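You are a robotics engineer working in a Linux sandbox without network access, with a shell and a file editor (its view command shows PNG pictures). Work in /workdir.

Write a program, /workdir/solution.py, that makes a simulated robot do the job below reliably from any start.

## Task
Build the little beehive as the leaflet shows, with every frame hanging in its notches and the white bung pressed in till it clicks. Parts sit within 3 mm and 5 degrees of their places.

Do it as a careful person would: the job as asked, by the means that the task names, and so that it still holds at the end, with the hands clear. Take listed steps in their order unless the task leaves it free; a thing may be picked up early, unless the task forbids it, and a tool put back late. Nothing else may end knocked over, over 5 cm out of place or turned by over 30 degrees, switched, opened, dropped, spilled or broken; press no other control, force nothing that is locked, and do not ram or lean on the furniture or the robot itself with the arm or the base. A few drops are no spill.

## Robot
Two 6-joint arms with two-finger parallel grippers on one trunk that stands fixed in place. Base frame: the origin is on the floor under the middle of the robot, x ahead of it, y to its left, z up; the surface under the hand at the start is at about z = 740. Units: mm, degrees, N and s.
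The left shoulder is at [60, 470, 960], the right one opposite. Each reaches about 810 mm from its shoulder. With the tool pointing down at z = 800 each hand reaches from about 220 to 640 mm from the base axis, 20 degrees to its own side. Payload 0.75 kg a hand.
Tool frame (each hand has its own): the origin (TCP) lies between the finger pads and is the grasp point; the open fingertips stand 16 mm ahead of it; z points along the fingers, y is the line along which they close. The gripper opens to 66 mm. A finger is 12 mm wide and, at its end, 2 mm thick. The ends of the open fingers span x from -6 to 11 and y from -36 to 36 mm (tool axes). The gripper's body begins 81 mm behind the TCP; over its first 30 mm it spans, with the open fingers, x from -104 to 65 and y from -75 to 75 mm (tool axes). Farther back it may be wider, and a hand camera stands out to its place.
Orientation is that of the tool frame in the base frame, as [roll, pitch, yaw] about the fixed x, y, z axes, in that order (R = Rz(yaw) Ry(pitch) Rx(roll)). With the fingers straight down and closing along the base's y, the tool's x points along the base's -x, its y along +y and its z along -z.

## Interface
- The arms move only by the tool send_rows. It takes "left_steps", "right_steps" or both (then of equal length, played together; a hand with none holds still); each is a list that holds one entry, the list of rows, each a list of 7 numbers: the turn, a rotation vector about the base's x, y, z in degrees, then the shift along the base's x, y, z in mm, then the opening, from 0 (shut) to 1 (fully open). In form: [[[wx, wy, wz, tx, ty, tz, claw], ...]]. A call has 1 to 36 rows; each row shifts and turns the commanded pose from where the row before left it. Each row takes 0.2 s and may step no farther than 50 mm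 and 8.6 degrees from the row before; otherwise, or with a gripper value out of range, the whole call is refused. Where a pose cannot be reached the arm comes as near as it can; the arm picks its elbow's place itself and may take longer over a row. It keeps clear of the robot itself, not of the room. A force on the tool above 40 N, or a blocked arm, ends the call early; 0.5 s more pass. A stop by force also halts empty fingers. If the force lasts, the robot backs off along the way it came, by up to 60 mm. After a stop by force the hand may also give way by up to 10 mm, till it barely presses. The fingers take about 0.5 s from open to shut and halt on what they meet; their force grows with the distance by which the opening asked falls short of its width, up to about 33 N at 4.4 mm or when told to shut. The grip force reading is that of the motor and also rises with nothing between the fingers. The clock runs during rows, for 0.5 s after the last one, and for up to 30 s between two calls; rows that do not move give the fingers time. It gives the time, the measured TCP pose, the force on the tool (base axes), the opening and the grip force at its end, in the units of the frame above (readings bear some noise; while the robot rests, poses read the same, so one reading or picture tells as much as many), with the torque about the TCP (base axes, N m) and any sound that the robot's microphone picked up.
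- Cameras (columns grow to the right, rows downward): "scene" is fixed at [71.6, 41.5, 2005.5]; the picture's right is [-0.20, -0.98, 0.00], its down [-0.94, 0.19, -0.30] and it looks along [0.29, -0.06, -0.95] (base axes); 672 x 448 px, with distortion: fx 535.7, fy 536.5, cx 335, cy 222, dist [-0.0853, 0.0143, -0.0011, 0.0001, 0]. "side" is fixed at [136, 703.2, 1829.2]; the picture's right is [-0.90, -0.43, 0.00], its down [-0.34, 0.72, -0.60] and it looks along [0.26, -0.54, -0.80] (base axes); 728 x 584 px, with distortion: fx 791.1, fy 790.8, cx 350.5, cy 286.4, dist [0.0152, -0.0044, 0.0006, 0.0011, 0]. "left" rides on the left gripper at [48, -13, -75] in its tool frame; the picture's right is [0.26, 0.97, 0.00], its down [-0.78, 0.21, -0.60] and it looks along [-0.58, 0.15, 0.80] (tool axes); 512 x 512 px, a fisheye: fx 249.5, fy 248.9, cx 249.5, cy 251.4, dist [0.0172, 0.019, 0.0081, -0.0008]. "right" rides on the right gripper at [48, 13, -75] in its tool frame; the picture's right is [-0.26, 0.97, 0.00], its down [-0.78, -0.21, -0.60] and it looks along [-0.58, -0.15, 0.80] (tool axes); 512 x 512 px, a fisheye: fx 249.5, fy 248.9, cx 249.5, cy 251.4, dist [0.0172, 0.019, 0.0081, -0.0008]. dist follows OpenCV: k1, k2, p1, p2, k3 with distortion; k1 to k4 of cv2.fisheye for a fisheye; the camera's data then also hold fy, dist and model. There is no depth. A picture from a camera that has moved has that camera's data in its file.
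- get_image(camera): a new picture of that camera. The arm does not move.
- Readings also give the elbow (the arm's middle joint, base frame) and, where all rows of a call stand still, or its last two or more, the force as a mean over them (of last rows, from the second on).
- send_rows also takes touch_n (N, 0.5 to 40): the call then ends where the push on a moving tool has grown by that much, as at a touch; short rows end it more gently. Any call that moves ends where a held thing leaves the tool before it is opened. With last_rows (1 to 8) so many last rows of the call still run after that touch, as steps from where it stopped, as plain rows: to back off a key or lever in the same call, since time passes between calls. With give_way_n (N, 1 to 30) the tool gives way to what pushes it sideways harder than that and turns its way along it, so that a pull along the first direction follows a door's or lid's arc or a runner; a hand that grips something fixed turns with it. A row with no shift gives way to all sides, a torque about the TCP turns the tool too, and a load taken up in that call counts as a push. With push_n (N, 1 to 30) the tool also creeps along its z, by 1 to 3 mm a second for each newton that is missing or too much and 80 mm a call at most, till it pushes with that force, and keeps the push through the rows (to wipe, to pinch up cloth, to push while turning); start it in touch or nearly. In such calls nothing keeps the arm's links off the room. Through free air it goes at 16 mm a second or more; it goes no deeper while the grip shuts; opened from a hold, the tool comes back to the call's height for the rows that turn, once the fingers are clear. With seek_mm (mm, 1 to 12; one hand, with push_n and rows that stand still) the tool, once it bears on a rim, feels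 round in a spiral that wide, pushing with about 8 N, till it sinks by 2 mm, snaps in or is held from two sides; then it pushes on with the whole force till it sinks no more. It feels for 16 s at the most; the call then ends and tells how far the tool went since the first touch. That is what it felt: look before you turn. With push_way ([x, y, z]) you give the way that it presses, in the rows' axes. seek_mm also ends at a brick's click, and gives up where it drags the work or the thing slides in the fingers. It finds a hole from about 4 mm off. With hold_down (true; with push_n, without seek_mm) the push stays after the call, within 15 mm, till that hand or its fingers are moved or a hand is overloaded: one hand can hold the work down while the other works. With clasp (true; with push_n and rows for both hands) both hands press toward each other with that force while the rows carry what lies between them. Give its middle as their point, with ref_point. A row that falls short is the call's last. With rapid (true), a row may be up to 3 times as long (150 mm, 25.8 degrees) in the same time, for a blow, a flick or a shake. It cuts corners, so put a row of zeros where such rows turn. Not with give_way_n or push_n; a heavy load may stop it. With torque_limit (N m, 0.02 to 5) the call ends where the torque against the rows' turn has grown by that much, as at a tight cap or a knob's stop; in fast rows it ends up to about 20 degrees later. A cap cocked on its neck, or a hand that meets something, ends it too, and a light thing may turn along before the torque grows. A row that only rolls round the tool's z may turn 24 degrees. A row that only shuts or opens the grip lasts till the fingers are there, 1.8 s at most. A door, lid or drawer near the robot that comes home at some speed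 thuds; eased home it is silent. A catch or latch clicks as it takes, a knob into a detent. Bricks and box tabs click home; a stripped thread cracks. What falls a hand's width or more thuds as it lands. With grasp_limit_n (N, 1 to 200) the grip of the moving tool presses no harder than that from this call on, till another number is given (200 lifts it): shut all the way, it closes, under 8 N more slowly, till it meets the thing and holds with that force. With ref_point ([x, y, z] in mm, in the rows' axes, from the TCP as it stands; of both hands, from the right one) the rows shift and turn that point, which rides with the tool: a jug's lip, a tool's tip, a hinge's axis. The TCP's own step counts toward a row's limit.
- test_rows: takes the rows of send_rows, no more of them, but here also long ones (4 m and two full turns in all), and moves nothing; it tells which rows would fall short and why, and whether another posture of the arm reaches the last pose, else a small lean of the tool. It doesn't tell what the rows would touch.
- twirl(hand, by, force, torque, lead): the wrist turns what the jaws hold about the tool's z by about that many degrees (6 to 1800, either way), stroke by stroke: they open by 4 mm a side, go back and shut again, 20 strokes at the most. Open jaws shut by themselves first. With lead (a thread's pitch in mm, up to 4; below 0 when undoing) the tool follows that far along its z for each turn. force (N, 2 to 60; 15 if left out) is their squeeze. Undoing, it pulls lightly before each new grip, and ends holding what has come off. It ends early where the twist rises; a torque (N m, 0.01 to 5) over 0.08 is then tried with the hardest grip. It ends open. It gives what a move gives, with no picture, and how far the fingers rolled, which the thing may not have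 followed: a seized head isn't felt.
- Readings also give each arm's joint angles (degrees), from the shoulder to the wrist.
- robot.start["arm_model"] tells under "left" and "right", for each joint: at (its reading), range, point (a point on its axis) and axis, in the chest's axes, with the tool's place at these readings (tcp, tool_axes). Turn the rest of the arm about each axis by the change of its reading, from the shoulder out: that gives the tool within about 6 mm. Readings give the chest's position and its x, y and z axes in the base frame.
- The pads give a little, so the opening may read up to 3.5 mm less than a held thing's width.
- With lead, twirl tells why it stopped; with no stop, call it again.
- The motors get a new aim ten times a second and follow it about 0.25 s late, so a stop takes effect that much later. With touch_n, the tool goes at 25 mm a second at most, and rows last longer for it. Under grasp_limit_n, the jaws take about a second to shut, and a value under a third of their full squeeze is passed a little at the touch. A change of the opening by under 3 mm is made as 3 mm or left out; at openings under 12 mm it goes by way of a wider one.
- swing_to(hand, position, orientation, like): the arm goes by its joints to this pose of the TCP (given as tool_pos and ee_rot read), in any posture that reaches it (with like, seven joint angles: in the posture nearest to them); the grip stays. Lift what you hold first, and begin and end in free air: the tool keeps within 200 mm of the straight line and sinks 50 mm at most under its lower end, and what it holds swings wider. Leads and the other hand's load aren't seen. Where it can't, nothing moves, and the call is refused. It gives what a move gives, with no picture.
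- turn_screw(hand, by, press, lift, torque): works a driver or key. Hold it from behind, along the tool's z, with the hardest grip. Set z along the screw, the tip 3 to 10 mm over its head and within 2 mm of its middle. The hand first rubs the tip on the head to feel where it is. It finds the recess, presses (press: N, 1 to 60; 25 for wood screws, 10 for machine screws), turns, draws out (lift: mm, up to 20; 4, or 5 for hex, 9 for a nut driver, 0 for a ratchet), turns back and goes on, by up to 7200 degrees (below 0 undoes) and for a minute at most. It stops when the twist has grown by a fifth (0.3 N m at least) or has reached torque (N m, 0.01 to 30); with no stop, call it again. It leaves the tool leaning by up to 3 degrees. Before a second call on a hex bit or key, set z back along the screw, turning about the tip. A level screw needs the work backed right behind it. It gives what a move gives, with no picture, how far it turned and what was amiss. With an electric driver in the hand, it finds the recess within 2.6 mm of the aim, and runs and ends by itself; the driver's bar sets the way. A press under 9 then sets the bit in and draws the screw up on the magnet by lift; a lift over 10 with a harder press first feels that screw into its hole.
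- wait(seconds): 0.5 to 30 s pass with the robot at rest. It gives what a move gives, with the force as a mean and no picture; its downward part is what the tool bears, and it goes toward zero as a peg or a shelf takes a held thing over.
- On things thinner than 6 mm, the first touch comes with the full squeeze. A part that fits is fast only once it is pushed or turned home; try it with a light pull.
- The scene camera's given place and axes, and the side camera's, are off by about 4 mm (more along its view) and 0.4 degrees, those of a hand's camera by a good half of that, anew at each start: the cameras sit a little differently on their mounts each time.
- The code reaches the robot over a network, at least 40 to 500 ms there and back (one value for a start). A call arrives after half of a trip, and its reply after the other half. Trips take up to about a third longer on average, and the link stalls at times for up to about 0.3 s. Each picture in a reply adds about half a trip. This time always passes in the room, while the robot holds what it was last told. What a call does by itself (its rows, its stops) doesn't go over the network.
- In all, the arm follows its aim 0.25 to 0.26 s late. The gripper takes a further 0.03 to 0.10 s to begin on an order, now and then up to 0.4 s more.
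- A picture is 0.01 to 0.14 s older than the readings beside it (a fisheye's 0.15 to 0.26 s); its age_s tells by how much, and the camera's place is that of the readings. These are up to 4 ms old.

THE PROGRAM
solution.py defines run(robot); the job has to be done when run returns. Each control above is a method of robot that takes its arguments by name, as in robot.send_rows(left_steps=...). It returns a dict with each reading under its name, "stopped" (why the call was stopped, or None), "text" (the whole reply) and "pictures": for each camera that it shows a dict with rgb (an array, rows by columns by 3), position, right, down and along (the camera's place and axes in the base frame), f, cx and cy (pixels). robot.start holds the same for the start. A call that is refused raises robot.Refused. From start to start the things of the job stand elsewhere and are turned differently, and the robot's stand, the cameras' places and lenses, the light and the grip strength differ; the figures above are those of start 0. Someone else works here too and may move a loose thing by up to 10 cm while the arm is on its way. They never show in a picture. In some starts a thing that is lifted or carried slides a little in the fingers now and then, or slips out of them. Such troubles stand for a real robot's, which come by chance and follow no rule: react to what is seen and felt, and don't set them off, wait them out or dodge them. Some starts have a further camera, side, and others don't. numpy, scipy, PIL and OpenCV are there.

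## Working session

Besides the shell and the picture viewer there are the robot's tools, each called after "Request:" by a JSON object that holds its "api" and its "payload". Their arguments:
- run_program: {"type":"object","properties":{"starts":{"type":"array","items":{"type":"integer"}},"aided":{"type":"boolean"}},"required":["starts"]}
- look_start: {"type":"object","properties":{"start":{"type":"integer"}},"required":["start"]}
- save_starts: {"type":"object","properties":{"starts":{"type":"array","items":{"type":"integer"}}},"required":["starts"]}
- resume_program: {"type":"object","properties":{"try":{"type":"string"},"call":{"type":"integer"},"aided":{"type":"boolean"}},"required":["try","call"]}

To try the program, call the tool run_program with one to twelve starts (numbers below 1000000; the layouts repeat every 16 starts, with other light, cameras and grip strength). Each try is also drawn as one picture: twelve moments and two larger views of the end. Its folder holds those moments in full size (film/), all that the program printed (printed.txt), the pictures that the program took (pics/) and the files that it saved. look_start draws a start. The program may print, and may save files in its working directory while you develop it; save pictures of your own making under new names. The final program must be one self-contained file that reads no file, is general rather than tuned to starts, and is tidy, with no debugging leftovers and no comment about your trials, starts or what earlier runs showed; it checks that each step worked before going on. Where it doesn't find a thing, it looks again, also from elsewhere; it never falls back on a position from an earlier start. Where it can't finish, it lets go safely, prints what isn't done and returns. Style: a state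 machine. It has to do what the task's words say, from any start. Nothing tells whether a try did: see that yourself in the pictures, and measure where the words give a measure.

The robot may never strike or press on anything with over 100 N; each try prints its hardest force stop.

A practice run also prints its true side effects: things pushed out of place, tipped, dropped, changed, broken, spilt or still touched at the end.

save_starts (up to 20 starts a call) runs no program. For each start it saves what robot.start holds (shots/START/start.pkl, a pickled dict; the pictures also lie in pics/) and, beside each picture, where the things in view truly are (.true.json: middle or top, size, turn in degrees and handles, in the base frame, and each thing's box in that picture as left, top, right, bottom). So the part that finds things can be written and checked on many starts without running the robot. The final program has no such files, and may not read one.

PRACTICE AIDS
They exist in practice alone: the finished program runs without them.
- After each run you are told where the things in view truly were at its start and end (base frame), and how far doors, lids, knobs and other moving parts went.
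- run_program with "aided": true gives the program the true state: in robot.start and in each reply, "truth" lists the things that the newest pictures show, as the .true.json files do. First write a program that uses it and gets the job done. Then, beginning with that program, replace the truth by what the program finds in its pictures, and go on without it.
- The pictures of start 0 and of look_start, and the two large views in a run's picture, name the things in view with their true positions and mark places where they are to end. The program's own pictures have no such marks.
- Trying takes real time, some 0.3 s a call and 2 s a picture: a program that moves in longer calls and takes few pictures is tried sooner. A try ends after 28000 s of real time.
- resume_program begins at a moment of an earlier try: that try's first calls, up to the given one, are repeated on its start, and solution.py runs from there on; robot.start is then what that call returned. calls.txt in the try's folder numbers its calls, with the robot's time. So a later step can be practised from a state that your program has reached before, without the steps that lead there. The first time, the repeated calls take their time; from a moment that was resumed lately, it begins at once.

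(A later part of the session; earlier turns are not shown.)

```bash
cd /workdir/src; cat f_arm.py g_grips.py
```

```text
# ---------------------------------------------------------------------------------------------------- arms

class Setback(Exception):
    """A step did not work as meant."""


class Lost(Setback):
    """A thing that the job needs can't be found or taken."""


FULL_OPENING = 66.0
FINGERTIP = np.array([3.4, 0, 15.7])
PAD = pose(FINGERTIP - (0, 0, 8))
# Cuts through a finger: z, x from, x to, how far the inner face stands back, how far the outer one stands out.
FINGER_CUTS = np.array([(-73, -23, 22, 5, 29), (-51, -29, 28, 4, 26), (-34, -22, 19, 3, 23), (-16, -15, 15, 2, 16.5),
                        (0, -8, 11, 1, 8.5), (15.8, -2, 9, 0, 2)])
MODELS['hand'] = [box('robot', (-40, 24), 78, (-104, -73)), box('robot', (-40, 24), 45, (-230, -104)),
                  box('robot', (-116, -40), 23, (-138, -96)), box('robot', (24, 64), 24, (-92, -72)),
                  box('robot', 26, 32, (-73, -34)), box('robot', 16, 22, (-34, -8)),
                  box('robot', (-6, 10), 12, (-8, 16))]


@functools.lru_cache(None)
def skin(kind, step=9):
    """Points all over a model, to test it against others."""
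    shape, points = shape_of(kind), []
    for middle, half, is_round in zip(shape.middle, shape.half, shape.round):
        grid = np.array(list(itertools.product(*(np.linspace(-1, 1, int(2 * h / step) + 2) for h in half))))
        grid = grid[abs(grid).max(1) == 1]
        if is_round:
            grid[:, :2] /= np.maximum(norm(grid[:, :2], axis=1, keepdims=True), 1)
        points.append(middle + half * grid)
    return np.vstack(points)


@functools.lru_cache(None)
def hand_skin(opening):
    """Points all over the gripper at this opening, in the tool's axes."""
    body = skin('hand', 16)
    points = list(body[body[:, 2] < -70])
    for z in np.r_[np.linspace(15.8, -10, 9), np.linspace(-16, -70, 9)]:
        low, high, inner, outer = (np.interp(z, FINGER_CUTS[:, 0], column) for column in FINGER_CUTS.T[1:])
        across = [(x, outer) for x in np.linspace(low, high, int((high - low) / 6) + 2)]
        across += itertools.product((low, high), np.linspace(inner, outer, int((outer - inner) / 6) + 2)[:-1])
        points += [(x, side * (opening / 2 + y), z) for x, y in across for side in (-1, 1)]
    return np.array(points)


def tool_pose(tip, yaw, tilt):
    """The tool with its fingertips here, pointing down and tilted toward the yaw, its camera underneath."""
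    return at(*tip, yaw) @ turned(y=180 - tilt) @ pose(-FINGERTIP)


def burden(q, load):
    """A measure of the torque that an arm in these postures and its load put on the shoulder."""
    elbow = UPPER_ARM * np.sin(np.radians(q[..., 1] + ELBOW_SET))
    wrist = FOREARM * np.sin(np.radians(q[..., 1] + q[..., 2]))
    return 2.9 * elbow + 1.7 * wrist + 0.09 * (WEIGHT.get(load.kind, 0) if load else 0) * (elbow + wrist + 100)


class Arm:
    """One arm. It is steered by joint angles, with the lead that each joint's friction asks for."""
    WOBBLE = np.array([0.25, 0.25, 0.25, 0.08, 0.08, 0.08])
    STICKY = np.array([0, 1, 1, 0, 0, 0])
    FRICTION = np.array([(-0.1, -0.41, -0.5, -0.05, -0.11, -0.06), (0.1, 0.45, 0.48, 0.05, 0.11, 0.06)])
    # More lead for each 100 mm of lever by which the wrist and the tool weigh on a joint.
    ARM_SAG = np.array([(0, 0.355, 0, 0, 0, 0), (0, 0.11, 0.15, 0, 0, 0)])
    HAND_SAG = np.array([(0, 0.094, 0.035, 0.22, 0.11, 0), (0, 0.04, 0.026, 0.22, 0.12, 0)])
    RANGE = (-173, -102, 23, -173, -103, -173), (173, 69.5, 176, 173, 125, 173)

    def __init__(self, robot, trunk, side):
        self.robot, self.side, belief = robot, side, trunk.belief
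        self.shoulder = Frame(belief, trunk, pose(SHOULDER[side]), (3, 2, 2, 0.4, 0.4, 0.01))
        self.joints = Joints(belief, self.shoulder)
        self.tool = Frame(belief, self.joints, np.eye(4), self.WOBBLE)
        self.camera = Camera(belief, self.tool, CAMERA_MOUNT[side], (2.5, 2.5, 2.5, 0.25, 0.25, 0.25))
        self.opening, self.load, self.grip, self.way_out = FULL_OPENING, None, None, UP
        self.parked = np.array([20 if side == 'left' else -20, -15, 100, 0, 75, 0])
        self.command, self.command_known = None, False
        self.learnt, self.drift, self.urge = np.zeros((2, 6)), np.zeros(6), np.zeros(6)
        self.clicks, self.calibrated = 0, False
        self.note(robot.start)

    def note(self, reply):
        turn = Rotation.from_euler('xyz', reply[self.side + '_ee_rot'], degrees=True).as_rotvec(degrees=True)
        self.read(pose(reply[self.side + '_tool_pos'], turn))
        self.width, self.force = reply[self.side + '_gripper_width'], np.array(reply[self.side + '_contact_force'])
        self.clicks += any(sound in str(reply.get('heard')) for sound in ('snap', 'click'))
        return reply

    def read(self, T):
        q = joints_for(inverse(pose(SHOULDER[self.side])) @ T)
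        kept = np.exp(-abs(q - self.joints.reading).max() / 4)
        P, slot = self.tool.belief.covariance, self.tool.slot
        P[slot] *= kept
        P[:, slot] *= kept
        self.tool.local = between(np.eye(4), self.tool.local, kept)
        self.tool.loosen(self.WOBBLE * np.sqrt(1 - kept ** 2))
        self.joints.read(q)

    def as_read(self, q):
        return pose(SHOULDER[self.side]) @ links(q)[-1]

    def pose_at(self, q):
        return self.shoulder.pose @ links(q + self.joints.error)[-1] @ self.tool.local

    def spine(self):
        """Points along the arm, from the shoulder to the tool."""
        joints = apply(self.shoulder.pose, [T[:3, 3] for T in links(self.joints.reading)])
        return np.linspace(joints[:-1], joints[1:], 6).reshape(-1, 3)

    def posture(self, T):
        """The readings at which the tool truly has these poses."""
        return joints_for(inverse(self.shoulder.pose) @ T @ inverse(self.tool.local)) - self.joints.error

    def leads(self, q):
        """How far the command must lie from the reading to turn each joint down (row 0) or up (row 1)."""
        chain, weight = np.array(links(q)), WEIGHT.get(self.load.kind, 0.3) if self.load else 0
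        outward = np.cross((0, 0, -0.01), np.einsum('nij,nj->ni', chain[:, :3, :3], JOINT_AXES))
        wrist, tool = (((end - chain)[:, :3, 3] * outward).sum(1) for end in chain[-2:])
        return self.learnt + self.drift + self.FRICTION - wrist * self.ARM_SAG - tool * self.HAND_SAG * (1 + weight / 2)

    def swing(self, q):
        """Goes to a posture by the robot's own planner, which also sets the command afresh."""
        T = self.as_read(q)
        angles = Rotation.from_matrix(T[:3, :3]).as_euler('xyz', degrees=True)
        mirror = -1 if self.side == 'left' else 1
        like = np.insert(q * (mirror, 1, 1, mirror, 1, mirror), 2, 0)
        self.note(self.robot.swing_to(hand=self.side, position=T[:3, 3].tolist(), orientation=angles.tolist(),
                                      like=like.tolist()))
        self.command, self.command_known, self.urge = T, True, np.zeros(6)

    def send(self, rows):
        rows = [[*map(float, row), self.opening / FULL_OPENING] for row in rows]
        for first in range(0, len(rows), 36):
            reply = self.note(self.robot.send_rows(**{self.side + '_steps': [rows[first:first + 36]]}))
            trouble = reply['stopped'] or next((key for key in reply if 'out of reach' in key), None)
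            if trouble:
                self.command, self.command_known, self.urge = self.as_read(self.joints.reading), False, np.zeros(6)
                raise Setback(f'the {self.side} arm stopped: {trouble}')

    def order(self):
        return joints_for(inverse(pose(SHOULDER[self.side])) @ self.command)

    def rows_to(self, order, step=45):
        """Rows that move the command to these joint angles. A burdened shoulder can lift only slowly."""
        order = np.clip(order + self.urge, *self.RANGE)
        T, rows = self.as_read(order), []
        distance, angle = apart(self.command, T)
        lift = (self.order()[1] - order[1]) / np.interp(burden(order, self.load), (900, 1330, 1470), (5, 1.4, 0.2))
        for left in range(int(max(distance / step, angle / 8.4, lift)) + 1, 0, -1):
            here = self.command[:3, 3]      # the robot takes a row to 0.01 degrees and 0.1 mm
            turn, shift = np.round(turn_of(T @ inverse(self.command)) / left, 2), np.round((T[:3, 3] - here) / left, 1)
            self.command = pose(here + shift, turn) @ pose(-here) @ self.command
            rows.append(np.r_[turn, shift])
        return rows

    def follow(self, postures, urge=None):
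        """Passes through postures and comes to rest softly. In touch with something, each joint is urged on
        by so many degrees; in free air the joints' friction is learnt on the way."""
        start = here = self.joints.reading
        order = self.order() - self.urge
        self.urge = np.zeros(6) if urge is None else urge
        self.drift = self.drift * np.exp(-abs(postures[-1] - start).max() / 15)
        before, last = [start, *postures][-2:]
        way, rows = np.zeros(6, int), []
        for q in (*postures[:-1], 0.7 * last + 0.3 * before, last):
            moves = abs(q - here) > 0.01
            way, here = np.where(moves, np.sign(q - here), way), np.where(moves, q, here)
            lead = np.where(way < 0, *self.leads(q))
            if not rows:
                rows = self.rows_to(np.where(moves, start + lead, order))      # takes up the slack first
            order = np.where(moves, q + lead, order)
            rows += self.rows_to(order)
        hold = order + self.STICKY * abs(way) * 0.6 * (self.leads(last).mean(0) - lead)
        self.send(rows + [np.zeros(6)] * 2 + self.rows_to(order if self.urge.any() else hold))
        surprise = np.clip(order - self.joints.reading - lead, -0.8, 0.8) * abs(way)
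        if urge is None:
            self.learnt = self.learnt + 0.08 * surprise * np.array([way < 0, way > 0])
            self.drift = self.drift + 0.25 * surprise

    def relax(self):
        """Stays where it is and presses on nothing."""
        self.urge = np.zeros(6)
        self.send(self.rows_to(self.joints.reading + self.leads(self.joints.reading).mean(0), 15))

    def line(self, *poses, start=None, spacing=15):
        """Postures along straight lines through true tool poses."""
        path = []
        for A, B in zip((self.tool.pose if start is None else start, *poses), poses):
            distance, angle = apart(A, B)
            path += [between(A, B, part) for part in np.linspace(0, 1, int((distance + 3 * angle) / spacing) + 2)[1:]]
        return self.posture(np.array(path))

    def within_reach(self, T):
        """The pose, drawn level toward the shoulder if it is too far."""
        wrist = apply(T, (0, 0, -HAND)) - self.shoulder.pose[:3, 3]
        excess = norm(wrist[:2]) - np.sqrt(max(597 ** 2 - wrist[2] ** 2, 0))
        return at(*-max(excess, 0) * unit(wrist[:2])) @ T

    def eased(self, T):
        """The tool pose, swivelled round the pads as little as the arm needs to take it up."""
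        poses = np.array([T @ PAD @ turned(y=angle) @ inverse(PAD) for angle in sorted(range(-12, 13), key=abs)])
        return poses[np.maximum(strain(self.posture(poses)), 1.08).argmin()]

    def can_follow(self, path):
        """Whether postures are safe to pass; a nearly straight wrist is, so long as no joint has to whirl."""
        q = np.vstack([self.joints.reading, path])
        smooth = q[1:, 4].min() > 4 and abs(np.diff(q, axis=0)).max() < 25
        q[:, 4] = np.maximum(q[:, 4], 14)
        return smooth and strain(q[1:]).max() < max(1.18, strain(q[0]))

    def crossings(self, A, B):
        """Two ways from pose A to pose B: one that keeps a load upright, and one straight through the joints."""
        first, last = self.posture(A), self.posture(B)
        change = abs(last - first)
        parts = np.linspace(0, 1, int(max(norm(change[:3] / (4.2, 4.2, 6.5)), norm(change[3:]) / 8)) + 2)
        straight = first + parts[:, None] * (last - first)
        headings = [wrap(yaw_of(T @ turned(z=90)) - 90 - q[0]) + q[0] for T, q in ((A, first), (B, last))]
        upright, ends = [], [turned(z=-heading) @ T for heading, T in zip(headings, (A, B))]
        for part, q in zip(parts, straight):
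            T = turned(z=np.interp(part, (0, 1), headings)) @ between(*ends, part)
            T[:3, 3] = apply(self.pose_at(q), (0, 0, -HAND)) + HAND * T[:3, 2]
            upright.append(T)
        return self.posture(np.array(upright)), straight

    def step_to(self, frame, goal):
        """The posture that brings a pose riding with the tool near its goal, sparing the joints that stick most."""
        tolerance = np.array([0.4, 0.4, 1.0, 0.6, 0.6, 0.25])
        miss, options = inverse(frame) @ goal, []
        miss = np.r_[miss[:3, 3], turn_of(miss)] / tolerance
        for shoulder, elbow in itertools.product((0, 1), repeat=2):
            J = adjoint(inverse(frame)) @ self.joints.own_motion() / tolerance[:, None] * (1, shoulder, elbow, 1, 1, 1)
            step = np.linalg.solve(J.T @ J + 0.1 * np.eye(6), J.T @ miss)
            options.append((norm(miss - J @ step) ** 2 + 1.5 * shoulder + 0.8 * elbow, step))
        return self.joints.reading + min(options, key=lambda option: option[0])[1]

    def guide(self, local, goal, free=True, insist=False, within=0.6):
        """Moves an upright frame that rides with the tool straight to a goal. Insisting adds to the last push."""
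        friction = self.learnt, self.drift
        if self.load and not free:
            goal = self.eased(goal @ inverse(local)) @ local
        for attempt in range(4 if free else 1):
            frame = self.tool.pose @ local
            (distance, angle), miss = apart(frame, goal), (goal - frame)[:3, 3]
            if attempt and miss[2] < -6:        # something is in the way
                self.learnt, self.drift = friction
                return
            if attempt and norm(miss / (within, within, 2.5)) < 1 and angle < 1:
                return
            far = distance + 3 * angle > 8
            path = self.line(goal @ inverse(local), spacing=8) if far else [self.step_to(frame, goal)]
            if not self.can_follow(path):
                raise Setback(f'the {self.side} arm is at the end of its reach')
            self.follow(path, None if free else self.urge + insist * (path[-1] - self.joints.reading))

    def push(self, local, goal, least=-np.inf):
        """Pushes a frame that rides with the tool down on a goal, harder and harder, till something has clicked
        and the push has reached the least force."""
        for _ in range(20):
            if self.clicks and self.force[2] >= least or norm(self.force) > 34:
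                return
            height = (self.tool.pose @ local - goal)[2, 3]
            self.guide(local, at(z=max(height - 3, -5)) @ goal, free=False, insist=True)

    def rise(self, distance, direction=UP):
        self.follow(self.line(self.within_reach(pose(distance * direction) @ self.tool.pose), spacing=10))

    def holds(self):
        return self.width > max(self.grip.width - 5, 0.5)

    def open_to(self, opening):
        self.opening = float(np.clip(opening, 0, FULL_OPENING))
        self.send([np.zeros(6)] * 3)


# ---------------------------------------------------------------------------------------------------- seats and grips

# A stop on the way down: its height and tolerance, the part's shift and lean along the seat's x and across it,
# whether the part is in free air there, and how much too high it may stay.
Station = collections.namedtuple('Station', 'height within along across free spare',
                                 defaults=((0, 0), (0, 0), False, 0))


class Seat:
    """A part's place: the poses that count, the stations on the way down to it, the least and the most height
    from which the part slides home by itself, how true it must be held there, and the kind of part whose play
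    moves the place."""

    def __init__(self, kind, place, yaws, approach, slide=(0, 0), within=2.5, guide=None):
        self.kind, self.axes, self.poses = kind, place, [place @ turned(z=yaw) for yaw in yaws]
        self.approach, (self.least_slide, self.most_slide), self.within, self.guide = approach, slide, within, guide

    def stations(self, place, slide, side):
        """The stations down to where the part is let go, with its poses; if it leans, one side's corner leads."""
        def offset(s):
            return pose((side * s.along[0], s.across[0], s.height), (s.across[1], side * s.along[1], 0))

        last = Station(slide, self.within, free=self.least_slide > 0, spare=max(self.most_slide - slide - 4, 0))
        stations = [s for s in self.approach if s.height > slide + 4] + [last]
        return [(s, self.axes @ offset(s) @ inverse(self.axes) @ place) for s in stations]

    def hive(self):
        """What stands before this part goes in."""
        earlier = LEAFLET[:LEAFLET.index(self)]
        return [(shape_of('floor'), np.eye(4))] + [(shape_of(seat.kind), seat.poses[0]) for seat in earlier]


def in_air(height, within, along=(0, 0), across=(0, 0)):
    return Station(height, within, along, across, free=True)


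def corner_first(lean, foot=FLOOR_TOP):
    """One corner enters between the posts and is moved up to them, and the other corner follows."""
    rim = POST_TOP - foot
    return [in_air(rim + 14, 1.0, (-2.5, lean)), in_air(rim + 1.5, 1.8, (-2, lean)),
            in_air(rim - 0.5, 1.0, (0.6, lean)), Station(rim - 14, 2.5, (0.5, 0.6 * lean)),
            Station(rim - 38, 2.5), Station(rim - 81, 2.5)]


# The gate's foot is laid against the wall, and then it too goes into its rails corner first.
INTO_RAILS = [in_air(112, 3, across=(-9, 0)), in_air(62, 2, (-2, 8), (-5, 3)), in_air(44, 1.2, (-2, 8), (-0.5, 3)),
              Station(41, 2.5, (-2, 8), (1.5, 3)), Station(36.5, 2.5, (-2, 8), (1.5, 3)),
              Station(35, 2.5, (1.5, 8), (1.2, 3)), Station(26, 2.5, (0.8, 3), (0.6, 2), spare=2)]
# The feeder enters well clear of the posts, and comes down between them and the floor's ridge.
BEHIND_RIDGE = [in_air(140, 2, across=(-5.5, 0)), in_air(106, 1.2, across=(-5.5, 0)), in_air(70, 2, across=(-2.5, 0)),
                in_air(11, 1.1)]
EITHER = (0, 180)
LEAFLET = [
    Seat('side wall', at(0, 62, FLOOR_TOP), [0], corner_first(3.5), slide=(0, 40)),
    Seat('side wall', at(0, -62, FLOOR_TOP), [0], corner_first(3.5), slide=(0, 40)),
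    Seat('end wall', at(107, 0, FLOOR_TOP, -90), EITHER, corner_first(5.5), slide=(0, 40)),
    Seat('entrance wall', at(-107, 0, FLOOR_TOP, -90), [0], corner_first(5.5), slide=(0, 40)),
    Seat('gate', at(-114.5, 0, FLOOR_TOP, -90), [0], INTO_RAILS, slide=(0, 12), guide='entrance wall'),
    Seat('feeder', at(77.6, 0, FLOOR_TOP, -90), (90, 270), BEHIND_RIDGE, slide=(4, 4), within=0.9),
    Seat('excluder', at(EXCLUDER_NOTCH, 0, WALL_TOP), EITHER, [in_air(106, 1.2), in_air(70, 1.8), in_air(13, 0.9)],
         slide=(0, 4), within=1.3, guide='side wall'),
    *(Seat('frame', at(x, 0, WALL_TOP), EITHER, [in_air(98, 1.8), in_air(50, 2.5), in_air(13, 0.9)],
           slide=(0, 4), within=1.3, guide='side wall') for x in FRAME_NOTCHES),
    Seat('crown board', at(z=WALL_TOP), [0], corner_first(3, foot=WALL_TOP)),
    Seat('bung', at(HOLE_X, 0, WALL_TOP), range(0, 360, 30), [in_air(35, 2), in_air(10, 0.7)], guide='crown board'),
    Seat('roof', at(z=POST_TOP - 30), EITHER, [in_air(50, 3), in_air(36, 1.6), in_air(5, 1.2)]),
]
# The height at which the free hand's camera aims while a part goes in, and how near it may come.
WATCHING = {'gate': (50, 150), 'crown board': (110, 210), 'roof': (90, 270)}

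# Ridges to take a thing by: middle of the top, yaw, width, places along it, depth of the tips, depth per cos(tilt).
HANDLES = {
    'side wall': [((0, 0, 100), 0, 10, range(-75, 76, 15), 20, 12)],
    'end wall': [((0, 0, 100), 0, 10, range(-40, 41, 10), 12, 12)],
    'entrance wall': [((0, 0, 100), 0, 10, range(-40, 41, 10), 12, 12)],
    'gate': [((0, -9, 51.5), 90, 24, [0], 10, 3)],
    'feeder': [((0, 0, 84), 0, 11, (-5, 0, 5), 10, 3), ((15.5, 0, 84), 90, 2.6, (-20, 20), 12, 3),
               ((-15.5, 0, 84), 90, 2.6, (-20, 20), 12, 3)],
    'excluder': [((0, 0, 0), 90, 8, range(-40, 41, 10), 10.5, 3)],
    'frame': [((0, 0, 0), 90, 18, range(-40, 41, 10), 10, 2)],
    'crown board': [((0, 0, 21.6), 0, 16, range(-20, 21, 10), 13, 0)],
    'bung': [((0, 0, 19.6), yaw, 30, [0], 9.5, 0) for yaw in range(0, 180, 30)],
    'roof': [((0, 0, 55), 0, 17, range(-20, 21, 5), 15.5, 0)],
    'floor': [((x, y, POST_TOP), yaw, 23.4, (0, 6, 12), 20, 3)
              for x in (-107, 107) for y in (-62, 62) for yaw in (0, 90)],
}
WEIGHT = {'side wall': 1.0, 'end wall': 0.55, 'entrance wall': 0.55, 'feeder': 0.6, 'crown board': 1.0, 'roof': 3.0,
          'floor': 10.0}
TILTS = (-20, 0, 10, 20, 30, 40, 50, 60, 68)
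HOVER = 55
MOST_BURDEN = 1420


class Grip:
    """Where the tool is in a thing's axes while it holds the thing, with the fingers shut on it or loosely round it,
    and from which side it comes there."""

    def __init__(self, tool, width, cost=0, shut=True, side=UP):
        self.tool, self.width, self.cost, self.shut, self.side = tool, width, cost, shut, side

    def skin(self, gap):
        return apply(self.tool, hand_skin(round(min(self.width + gap, FULL_OPENING))))

    def room(self, T, obstacles, gap):
        """The gripper's clearance, opened by this gap, while the thing is at T."""
        return clearance(apply(T, self.skin(gap)), obstacles, 8)

    def hover(self, body, height=HOVER):
        """The shift that takes the hand so far off a thing."""
        return pose(height * body.pose[:3, :3] @ self.side)


@functools.lru_cache(None)
def grips_of(kind):
    grips = []
    for top, yaw, width, places, depth, more in HANDLES[kind]:
        for side, place, tilt in itertools.product((0, 180), places, TILTS):
            sin, cos = np.sin(np.radians(tilt)), np.cos(np.radians(tilt))
            tool = at(*top, yaw + side) @ tool_pose((place, 0, 5.5 * abs(sin) - depth - more * cos), 0, tilt)
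            lever = norm((tool @ PAD)[:2, 3] - (top[:2] if kind == 'floor' else 0)) * WEIGHT.get(kind, 0.4)
            grip = Grip(tool, width, (lever / 50) ** 2 + ((tilt - 15) / 55) ** 2)
            if grip.room(np.eye(4), [(shape_of(kind), np.eye(4))], 5) > 1:
                grips.append(grip)
    return grips


@functools.lru_cache(None)
def pinches_of(kind):
    """Grips, from any side, on any bit of a part that fits between the fingers; for a part that has fallen."""
    shape, rng, pinches = shape_of(kind), np.random.default_rng(0), []
    pad = FINGERTIP - np.array(list(itertools.product(range(-5, 6, 2), [0], range(1, 20, 2))))
    for solid, axis in rng.choice(np.argwhere(shape.half < 25), 20000):
        across, is_round = np.eye(3)[axis], shape.round[solid]
        spot = shape.middle[solid] + shape.half[solid] * rng.uniform(-1, 1, 3) * (1 - across) * (UP if is_round else 1)
        tool = (at(*spot, is_round * rng.uniform(0, 360)) @ turned(*np.cross((0, 90, 0), across))
                @ turned(y=rng.uniform(0, 360)) @ pose(rng.uniform(4, 9) * UP - FINGERTIP))
        contact = 4 * (shape.distances(apply(tool, pad))[:, solid] < 0).sum()
        lever = norm(spot - shape.mass_centre) * WEIGHT.get(kind, 0.4)
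        pinch = Grip(tool, 2 * shape.half[solid, axis], (80 + lever) / max(contact, 1), side=-tool[:3, 2])
        if contact > 35 and pinch.room(np.eye(4), [(shape, np.eye(4))], 5) > 0.8:
            pinches.append(pinch)
    return pinches


@functools.lru_cache(None)
def grips_beside(pinch, kind):
    """The grips that leave room for another hand that holds a part by this pinch, and what their tightness costs."""
    holder = spatial.cKDTree(pinch.skin(6))
    rooms = {grip: min(holder.query(grip.skin(gap) + height * UP)[0].min() for gap, height in ((14, 0), (50, 45)))
             for grip in grips_of(kind)}
    return {grip: (25 / room) ** 2 for grip, room in rooms.items() if room > 10}


@functools.lru_cache(None)
def ways_into(seat):
    """(grip, the part's pose in the hive, the height at which the fingers let go, cost) for all that fit."""
    ways = []
    for grip, T in itertools.product(grips_of(seat.kind), seat.poses):
        for slide in np.unique(np.linspace(seat.least_slide, seat.most_slide, 5 if seat.most_slide > 10 else 2)):
            room = grip.room(at(z=slide) @ T, seat.hive, 4)
            if room > 1:
                ways.append((grip, T, slide, grip.cost + 0.4 * slide / max(seat.most_slide, 1) + max(0, 4 - room) / 6))
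                break
    return ways


def effort(q):
    """The cost of working in these postures."""
    awkward = strain(q)
    return np.where(awkward < 1, 2 * awkward ** 4, np.inf)


# What taking a part by some grip costs, how the part leans then, and the pinch by which the other hand holds it out.
Pick = collections.namedtuple('Pick', 'cost lean pinch', defaults=(np.inf, 0, None))


def direct_picks(arm, part, grips, obstacles):
    """The pick for each of these grips by which an arm can take a part from where it is.
    A wall that is too far away can be tipped toward the arm in its rack."""
    tools, picks = np.array([grip.tool for grip in grips]), {}
    in_rack = part.root.kind == 'rack'
    lift = 25 if in_rack or part.root.kind in ('block', part.kind) else 100
    for lean in (0, -7, 7, -13, 13) if in_rack else (0,):
        T = part.pose @ turned(x=lean)
        low, high = (arm.posture(part.lifted(T, height) @ tools) for height in (0, lift))
        costs = np.maximum(effort(low), effort(high)) / 2 + (lean / 8) ** 2
        if not part.parent:
            costs[burden(low, part) > MOST_BURDEN] = np.inf
        for grip, cost in zip(grips, costs):
            if (cost < picks.get(grip, Pick()).cost and grip.room(T, obstacles, 12 + 3.5 * abs(lean)) > 1.5
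                    and grip.room(grip.hover(part) @ T, obstacles, FULL_OPENING) > 6):
                picks[grip] = Pick(cost, lean)
    return picks


def picks_of(arms, part, obstacles, failures):
    """Each arm's picks by grip. A fallen part can also be pinched by the other hand, and be taken over from it."""
    picks = [direct_picks(arm, part, grips_of(part.kind), obstacles) for arm in arms]
    for giver, taker in zip(arms, reversed(picks)) if part.fallen else ():
        pinches = direct_picks(giver, part, pinches_of(part.kind), obstacles)
        failed = [pinch.tool for pinch in pinches if failures[giver, pinch]]
        costs = {pinch: pinch.cost + pick.cost + sum(sum(apart(pinch.tool, T)) < 40 for T in failed)
                 for pinch, pick in pinches.items()}
        for pinch in sorted(costs, key=costs.get)[:40]:
            for grip, tightness in grips_beside(pinch, part.kind).items():
                handed = Pick(1 + costs[pinch] + tightness, 0, pinch)
                taker[grip] = min(taker.get(grip, handed), handed, key=lambda pick: pick.cost)
    return picks


def hooks_of(kind):
    """Grips that are rolled toward either finger: too skew to lift a thing, but good to draw it over the table."""
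    hooks = []
    for grip, roll in itertools.product(grips_of(kind), (-30, -20, -10, 0, 10, 20, 30)):
        rise = (grip.width / 2 + 7) * abs(np.sin(np.radians(roll)))
        tool = at(z=rise) @ grip.tool @ pose(FINGERTIP, (roll, 0, 0)) @ pose(-FINGERTIP)
        hooks.append(Grip(tool, grip.width + abs(roll) / 4, grip.cost + (roll / 20) ** 2, shut=not roll))
    return hooks
```

```bash
cd /workdir/src; cat h_plan.py; cat j_hands.py
```

```text
# ---------------------------------------------------------------------------------------------------- planning

HIVE_MIDDLE = at(x=-20)


def outline(shape, T):
    return cv2.convexHull(np.float32(apply(T, shape.corners)[:, :2]))[:, 0]


class TableMap:
    """How far each spot lies from some (shape, pose) pairs, and from just beyond the table's edge."""
    CELL = 2.0

    def __init__(self, obstacles, table):
        free = np.zeros(np.int32(np.ptp(WORK_AREA, axis=0) / self.CELL)[::-1], np.uint8)
        cv2.fillConvexPoly(free, self.cells(table), 1)
        free = cv2.dilate(free, np.ones((11, 11)))
        for shape, T in obstacles:
            cv2.fillConvexPoly(free, self.cells(outline(shape, T)), 0)
        self.distance = (ndimage.distance_transform_edt(free) - ndimage.distance_transform_edt(1 - free)) * self.CELL

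    def cells(self, spots):
        return np.int32(np.rint((np.clip(spots, WORK_AREA[0], WORK_AREA[1] - self.CELL) - WORK_AREA[0]) / self.CELL))

    def room(self, stands, half):
        """The clearance of a rectangle with these half sizes at each stand (x, y, yaw)."""
        grid = np.array(list(itertools.product(*(np.linspace(-h, h, int(h / 8) + 2) for h in half))))
        grid = grid[(abs(grid) == half).any(1) | (np.arange(len(grid)) % 3 == 0)]
        cos, sin = np.cos(np.radians(stands[:, 2])), np.sin(np.radians(stands[:, 2]))
        least = np.inf
        for x, y in grid:
            i, j = self.cells(stands[:, :2] + np.c_[cos * x - sin * y, sin * x + cos * y]).T
            least = np.minimum(least, self.distance[j, i])
        return least


class HiveRoutes:
    """All stands (x, y, yaw) of the hive's middle on a grid, and the cost of sliding it between them."""
    AXES = (np.arange(310, 721, 10.0), np.arange(-330, 201, 10.0), np.arange(-180, 180, 7.5))
    HALF = (139, 74)
    SHIFT_COST = 1.5

    def __init__(self, table, start):
        axes = [axis + value - axis[abs(axis - value).argmin()] for axis, value in zip(self.AXES, start)]
        stands = np.stack(np.meshgrid(*axes, indexing='ij'), -1)
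        room = table.room(stands.reshape(-1, 3), self.HALF).reshape(stands.shape[:3])
        free = room >= min(5, table.room(start[None], self.HALF)[0] - 1)
        self.stands, self.toll = stands[free], 1 + np.maximum(0, 16 - room[free]) ** 2 / 30
        self.here = norm(self.stands - start, axis=1).argmin()
        number = np.pad(np.where(free, np.cumsum(free).reshape(free.shape) - 1, -1), ((1, 1), (1, 1), (0, 0)),
                        constant_values=-1)
        joins = []
        for step in list(itertools.product((-1, 0, 1), repeat=3))[:13]:
            other = np.roll(number, step, (0, 1, 2))
            a, b = number[(number >= 0) & (other >= 0)], other[(number >= 0) & (other >= 0)]
            joins.append((norm(np.multiply(step, (0.04, 0.04, 0.1))) * (self.toll[a] + self.toll[b]) / 2, a, b))
        cost, a, b = map(np.concatenate, zip(*joins))
        count = len(self.stands)
        self.graph = sparse.csr_matrix((np.r_[cost, cost], (np.r_[a, b], np.r_[b, a])), (count, count + 1))

    def cheapest(self, costs):
        """The least total of steps that have these costs by stand, and the route that leads to each step."""
        ahead, count, choices = 0, len(self.stands), []
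        for number, cost in reversed(list(enumerate(costs))):
            staying = ahead + np.minimum(cost, OUT_OF_REACH) + 0.01
            graph = sparse.vstack([self.graph * (1 + 0.04 * number), sparse.csr_matrix(np.r_[staying, 0])])
            moving, toward = csgraph.dijkstra(graph, indices=count, return_predecessors=True)
            ahead = np.minimum(staying, moving[:count] + self.SHIFT_COST)
            choices.insert(0, (ahead < staying, toward))
        path, routes = [self.here], []
        for moves, toward in choices:
            path = path[-1:]
            while moves[path[0]] and toward[path[-1]] != count:
                path.append(toward[path[-1]])
            routes.append(np.c_[self.stands[path, :2], np.unwrap(self.stands[path, 2], period=360)])
        return ahead[self.here], routes

    def plan(self, steps):
        """The cheapest routes, leaving out stands at which the hand would meet something."""
        costs = [step.cost(self.stands) for step in steps]
        for _ in range(12):
            total, routes = self.cheapest(costs)
            extras = [step.least_cost(hive_at(route[-1])) - cost[self.near(route[-1]).argmin()]
                      for step, route, cost in zip(steps, routes, costs)]
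            if max(extras) < 2:
                break
            for extra, route, cost in zip(extras, routes, costs):
                cost += (extra >= 2) * extra * (self.near(route[-1]) < 25)
        return total + sum(extra for extra in extras if extra >= 2), routes

    def near(self, stand):
        return np.hypot(norm(self.stands[:, :2] - stand[:2], axis=1), 2 * wrap(self.stands[:, 2] - stand[2]))


def stand_of(T):
    return np.r_[(T @ HIVE_MIDDLE)[:2, 3], yaw_of(T)]


def hive_at(stand):
    return at(*stand[:2], TABLE_Z, stand[2]) @ inverse(HIVE_MIDDLE)


OUT_OF_REACH = 50.0
Way = collections.namedtuple('Way', 'arm grip pick place slide cost')


class Reach:
    """What the best of some ways into a seat costs an arm, by the hive's distance and turn from its shoulder."""
    DISTANCES, TURNS = np.arange(380, 860, 10), np.arange(-180, 181, 5)
    HIVES = np.array([hive_at((d, 0, t)) for d, t in itertools.product(DISTANCES, TURNS)])

    def __init__(self, arm, seat, ways):
        self.arm, self.ways = arm, ways
        above = seat.approach[0].height
        self.tools = np.array([[at(z=z) @ way.place @ way.grip.tool for z in (way.slide, above)] for way in ways])
        best = np.full(len(self.HIVES), OUT_OF_REACH)
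        for way, tools in zip(ways, np.round(at(z=-SHOULDER[arm.side][2]) @ self.tools, 6) + 0):
            best = np.minimum(best, way.cost + self.efforts(tools.tobytes()))
        self.table = best.reshape(len(self.DISTANCES), -1)

    @staticmethod
    @functools.lru_cache(None)
    def efforts(tools):
        return np.float16(effort(joints_for(Reach.HIVES @ np.frombuffer(tools).reshape(2, 1, 4, 4))).max(0))

    def cost(self, stands, margin=6):
        x, y = (stands[:, :2] - self.arm.shoulder.pose[:2, 3]).T
        turn = wrap(stands[:, 2] - np.degrees(np.arctan2(y, x)))
        cells = [(np.hypot(x, y) + margin - self.DISTANCES[0]) / 10, (turn - self.TURNS[0]) / 5]
        return ndimage.map_coordinates(self.table, cells, order=1, cval=OUT_OF_REACH)

    def priced(self, hive):
        costs = effort(self.arm.posture(hive @ self.tools)).max(1)
        return [way._replace(cost=way.cost + cost) for way, cost in zip(self.ways, costs)]


class Step:
    """A part, its seat, and the ways in which the arms can take it there past some obstacles."""

    def __init__(self, arms, seat, part, obstacles, failures):
        self.seat, self.part, self.obstacles = seat, part, obstacles
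        picks = picks_of(arms, part, obstacles, failures)
        self.too_far = not any(grip in own for own in picks for grip, *_ in ways_into(seat))
        if self.too_far:        # it will be drawn nearer first
            nearest = min(arms, key=lambda arm: apart(arm.shoulder.pose, part.pose)[0])
            picks = [dict.fromkeys(grips_of(part.kind) if arm is nearest else [], Pick(0)) for arm in arms]
        ways = [[Way(arm, grip, own[grip], place, slide, cost + own[grip].cost + failures[arm, grip])
                 for grip, place, slide, cost in ways_into(seat) if grip in own] for arm, own in zip(arms, picks)]
        self.reaches = [Reach(arm, seat, own) for arm, own in zip(arms, ways) if own]

    def cost(self, stands):
        return np.min([reach.cost(stands) for reach in self.reaches], 0)

    def free_ways(self, hive):
        """The ways that are free with the hive at this pose, the cheapest first."""
        part, built = self.part, [(shape, hive @ T) for shape, T in self.seat.hive]
        for way in sorted((way for reach in self.reaches for way in reach.priced(hive)), key=lambda way: way.cost):
            first = way.pick.pinch or way.grip
            if (way.cost < np.inf and way.grip.room(hive @ at(z=way.slide) @ way.place, self.obstacles, 8) > 5
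                    and (self.too_far or part.root.kind == 'floor' or first.room(part.pose, built, 24) > 5
                         and first.room(first.hover(part) @ part.pose, built, FULL_OPENING) > 5)):
                yield way

    def least_cost(self, hive):
        return min(next((way.cost for way in self.free_ways(hive)), np.inf), OUT_OF_REACH)


# ---------------------------------------------------------------------------------------------------- handling

IN_HAND = np.array([0.8, 0.02, 0.8, 0.04, 1.6, 0.04])     # a held thing slides along the pads and swivels on them
RATTLE = (0.4, 0.4, 0, 0, 0, 0.2)
SLID = np.array([3, 3, 0, 0, 0, 3.5])


def play_of(part):
    """How far from its seat a part may settle when it is let go; what hangs, hangs plumb."""
    hangs = part.kind in ('frame', 'excluder')
    return np.array([1, 1.8 if hangs or part.kind == 'feeder' else 1, 2, 1, 0.25 if hangs else 1, 1])


def misfit(part, goal):
    """How far, at most, a part's corners lie beside and above where they would be at the goal."""
    rim = part.shape.corners * (1, 1, 0) * (part.kind != 'bung')
    miss = apply(part.pose, rim) - apply(goal, rim)
    return norm(miss[:, :2], axis=1).max(), miss[:, 2].max()


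class Hands(Bench):
    """Taking, sliding, steering and letting go of things."""

    def widest_gap(self, grip, T, gaps, obstacles):
        return max(gaps, key=lambda gap: min(grip.room(T, obstacles, gap), 3) + gap / 20)

    def reach_for(self, arm, body, grip, lean=0):
        """Puts the open fingers round a thing."""
        def goal(height):
            return arm.within_reach(grip.hover(body, height) @ body.pose @ turned(x=lean) @ grip.tool)

        tips = inverse(grip.tool) @ pose(apply(grip.tool, FINGERTIP))
        if body is self.hive or not self.other(arm).load and apart(self.other(arm).tool.pose, goal(0))[0] < 330:
            self.park(self.other(arm))
        self.post(arm, goal(HOVER))
        self.confirm(arm, body)
        if not lean:
            gap = self.widest_gap(grip, body.pose, (8, 12, 18, 24), self.obstacles())
            arm.opening = min(grip.width + min(gap, 14 if self.other(arm).load else gap), FULL_OPENING)
        arm.way_out = grip.hover(body, 1)[:3, 3]
        for height in (38, 0):
            arm.guide(tips, goal(height) @ tips)
        self.confirm(arm, body, POOR_MATCH)
        if apart(arm.tool.pose @ tips, goal(0) @ tips)[0] > 1.2:
            arm.guide(tips, goal(0) @ tips)
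        if apart(arm.tool.pose @ tips, goal(0) @ tips)[0] > (7 if body.root.kind == 'rack' else 4.5):
            raise Setback(f'the fingers did not get round the {body.kind}')

    def shut_on(self, arm, body, grip):
        arm.relax()
        arm.open_to(0)
        if not max(grip.width - 4.5, 0.5) < arm.width < grip.width + 3:
            self.doubtful.append(body.root)
            raise Setback(f'the fingers missed the {body.kind}')

    def grasp(self, arm, part, grip, lean=0):
        """Shuts a hand on a part, which squares itself between the pads and rides with the tool from then on."""
        self.failures[arm, grip] += 1
        self.reach_for(arm, part, grip, lean)
        self.shut_on(arm, part, grip)
        if part.parent is not self.hive and not part.fallen:
            part.home = part.parent, flat(part.local, part.local[2, 3])
        part.root.loosen(ON_TABLE)
        skew = inverse(arm.tool.pose @ PAD) @ part.pose @ turned(x=lean) @ grip.tool @ PAD
        squared = pose(skew[:3, 3] * (1, 0, 1), turn_of(skew) * (0, 1, 0))
        part.put(arm.tool, PAD @ squared @ inverse(grip.tool @ PAD), (0.05,) * 6)
        part.loosen((0, 0.3, 0, 0.5, 0, 0.5), grip.tool @ PAD)
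        arm.load, arm.grip, arm.way_out, arm.clicks = part, grip, UP, 0

    def let_go(self, arm):
        """Opens as far as there is room, and draws the fingers clear."""
        arm.relax()
        here = Grip(arm.tool.pose, arm.width + 1)
        arm.open_to(here.width + self.widest_gap(here, np.eye(4), (4, 7, 10, 16), self.obstacles()))
        way_out, arm.way_out, arm.load = arm.way_out, UP, None
        arm.rise(45, way_out)

    def slide(self, body, grips, path):
        """Slides a thing over the table along as much of a path as one grip allows."""
        others, options = self.obstacles(body), []
        for arm, grip in itertools.product(self.arms, grips):
            costs = effort(arm.posture(path @ grip.tool))
            count = np.r_[costs, np.inf].argmax()
            if count > 1:
                options.append((grip.cost + costs[:count].max() + self.failures[arm, grip], count, arm, grip))
        best = np.inf, 0, None, None
        for cost, count, arm, grip in sorted(options, key=lambda option: option[0]):
            if cost < best[0] and min(grip.room(body.pose, self.obstacles(), 10),
                                      grip.room(at(z=HOVER) @ body.pose, others, FULL_OPENING) - 5) > 0.8:
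                count = next((i for i in range(count) if grip.room(path[i], others, 16) < 6), count)
                cost += (count < len(path)) * 3 * len(path) / max(count - 1, 1e-9)
                best = min(best, (cost, count, arm, grip), key=lambda option: option[0])
        _, count, arm, grip = best
        if count < 2:
            raise Setback(f'no hand can slide the {body.kind}')
        self.failures[arm, grip] += 1
        self.reach_for(arm, body, grip)
        if grip.shut:
            self.shut_on(arm, body, grip)
        else:
            arm.open_to(grip.width + 5)
        pivot, lag = at(*(grip.tool @ PAD)[:3, 3]), np.eye(4)
        doubt = Doubt(body, SLID, [turned(z=angle) for angle in (-7, 7, -14, 14)], pivot)
        stretches, urge = np.array_split(path[1:count], (count + 3) // 5), np.zeros(6)
        for stretch in stretches + [path[count - 1:count]] * 2:
            postures = arm.line(*(stretch @ lag @ grip.tool), spacing=12)
            body.hand_to(arm.tool)
            try:
                arm.follow(postures, urge)
            finally:
                body.put(None, flat(body.pose, TABLE_Z), 2 * ON_TABLE)
                body.loosen(SLID, pivot)
            self.look([arm], doubt)
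            skew = inverse(body.pose @ pivot) @ arm.tool.pose @ inverse(grip.tool) @ pivot
            twist, slip = yaw_of(skew), norm(skew[:2, 3])
            lag, urge = pivot @ turned(z=twist) @ inverse(pivot), 0.9 * (urge + postures[-1] - arm.joints.reading)
            distance, angle = apart(body.pose, path[count - 1])
            dev_slide(self, arm, body, grip, stretch[-1])  # DEV
            if distance < 6 and angle < 3:
                self.failures[arm, grip] -= 1
                break
            working_loose = abs(twist) > 20 or grip.shut and (slip > 10 or arm.width > grip.width + 3)
            if working_loose or norm(arm.force) > 28 or self.agreement(body) < GOOD_MATCH - 0.1:
                break
        self.let_go(arm)
        body.loosen(SLID, pivot)
        for part in self.group(body):
            part.loosen(RATTLE)
        arm.open_to(FULL_OPENING)
        self.look([arm], doubt)
        if not self.sees(body):
            self.doubtful.append(body)

    def post_watcher(self, arm, spot, tools, side, nearest):
        """Brings the free hand to where its camera sees a spot, clear of the working hand's poses, if it can."""
        watcher = self.other(arm)
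        try:
            self.post(watcher, self.view_of(watcher, spot, self.hive, tools, side, nearest, lowest=0))
            return [watcher, arm]
        except Setback:
            if not watcher.command_known:
                raise
            self.park(watcher)
            return [arm]

    def watch(self, eyes, part, slip=1, thorough=False):
        """Looks where a held part is now; if thorough, also far along its handle.
        False if the pictures should show it and don't."""
        pad, down = inverse(part.local) @ PAD, -part.parent.pose[2, :3] * (1, 0, 1)
        spread = IN_HAND * (1, 1, 1, 1, 0.15 if part.kind == 'bung' else 1, 1)      # the bung gives no leverage
        swivels = [turned(y=angle) for angle in sorted(range(-91, 92, 13), key=abs) if abs(angle) < 30 or part.fallen]
        doubt = Doubt(part, 4 * spread, [swivels[0], pose(8 * down), pose(16 * down), *swivels[1:]], pad)
        if thorough:
            length, along = np.ptp(part.shape.bounds, axis=0)[:2].max(), np.cross(down, (0, 1, 0))
            shifts = [pose(shift * along) for shift in (-12, 12, -24, 24, -36, 36) if abs(shift) < length / 4]
            doubt = doubt._replace(guesses=doubt.guesses + [A @ B for B in swivels for A in shifts], enough=SURE_MATCH)
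        part.loosen(slip * spread, pad)
        self.look(eyes, Doubt(self.hive, 4 * ON_TABLE), doubt)
        return part.match > POOR_MATCH or part.shown < 25

    def steer(self, eyes, goal, station):
        """Brings a held part to a pose (a function of the belief) by sight. False if it snags on the way."""
        arm = eyes[-1]
        part, grasp, high = arm.load, arm.load.local, 0
        for _ in range(4):
            arm.guide(part.local, goal(), station.free, insist=high > 2, within=0.6 * station.within)
            self.hive.loosen((0.3 if station.free else 0.6) * ON_TABLE)
            if not self.watch(eyes, part, 0.5 if station.free else 1):
                return False
            aside, high = misfit(part, goal())
            dev_steer(self, arm, goal())  # DEV
            if aside < station.within and high < 2 + min(station.spare, 5):
                return True
            if high > 3 and (misfit(part, arm.tool.pose @ grasp)[1] > 2.5 or arm.force[2] > 12):
                break
        return aside < station.within + 1 and high < 3 + station.spare
```

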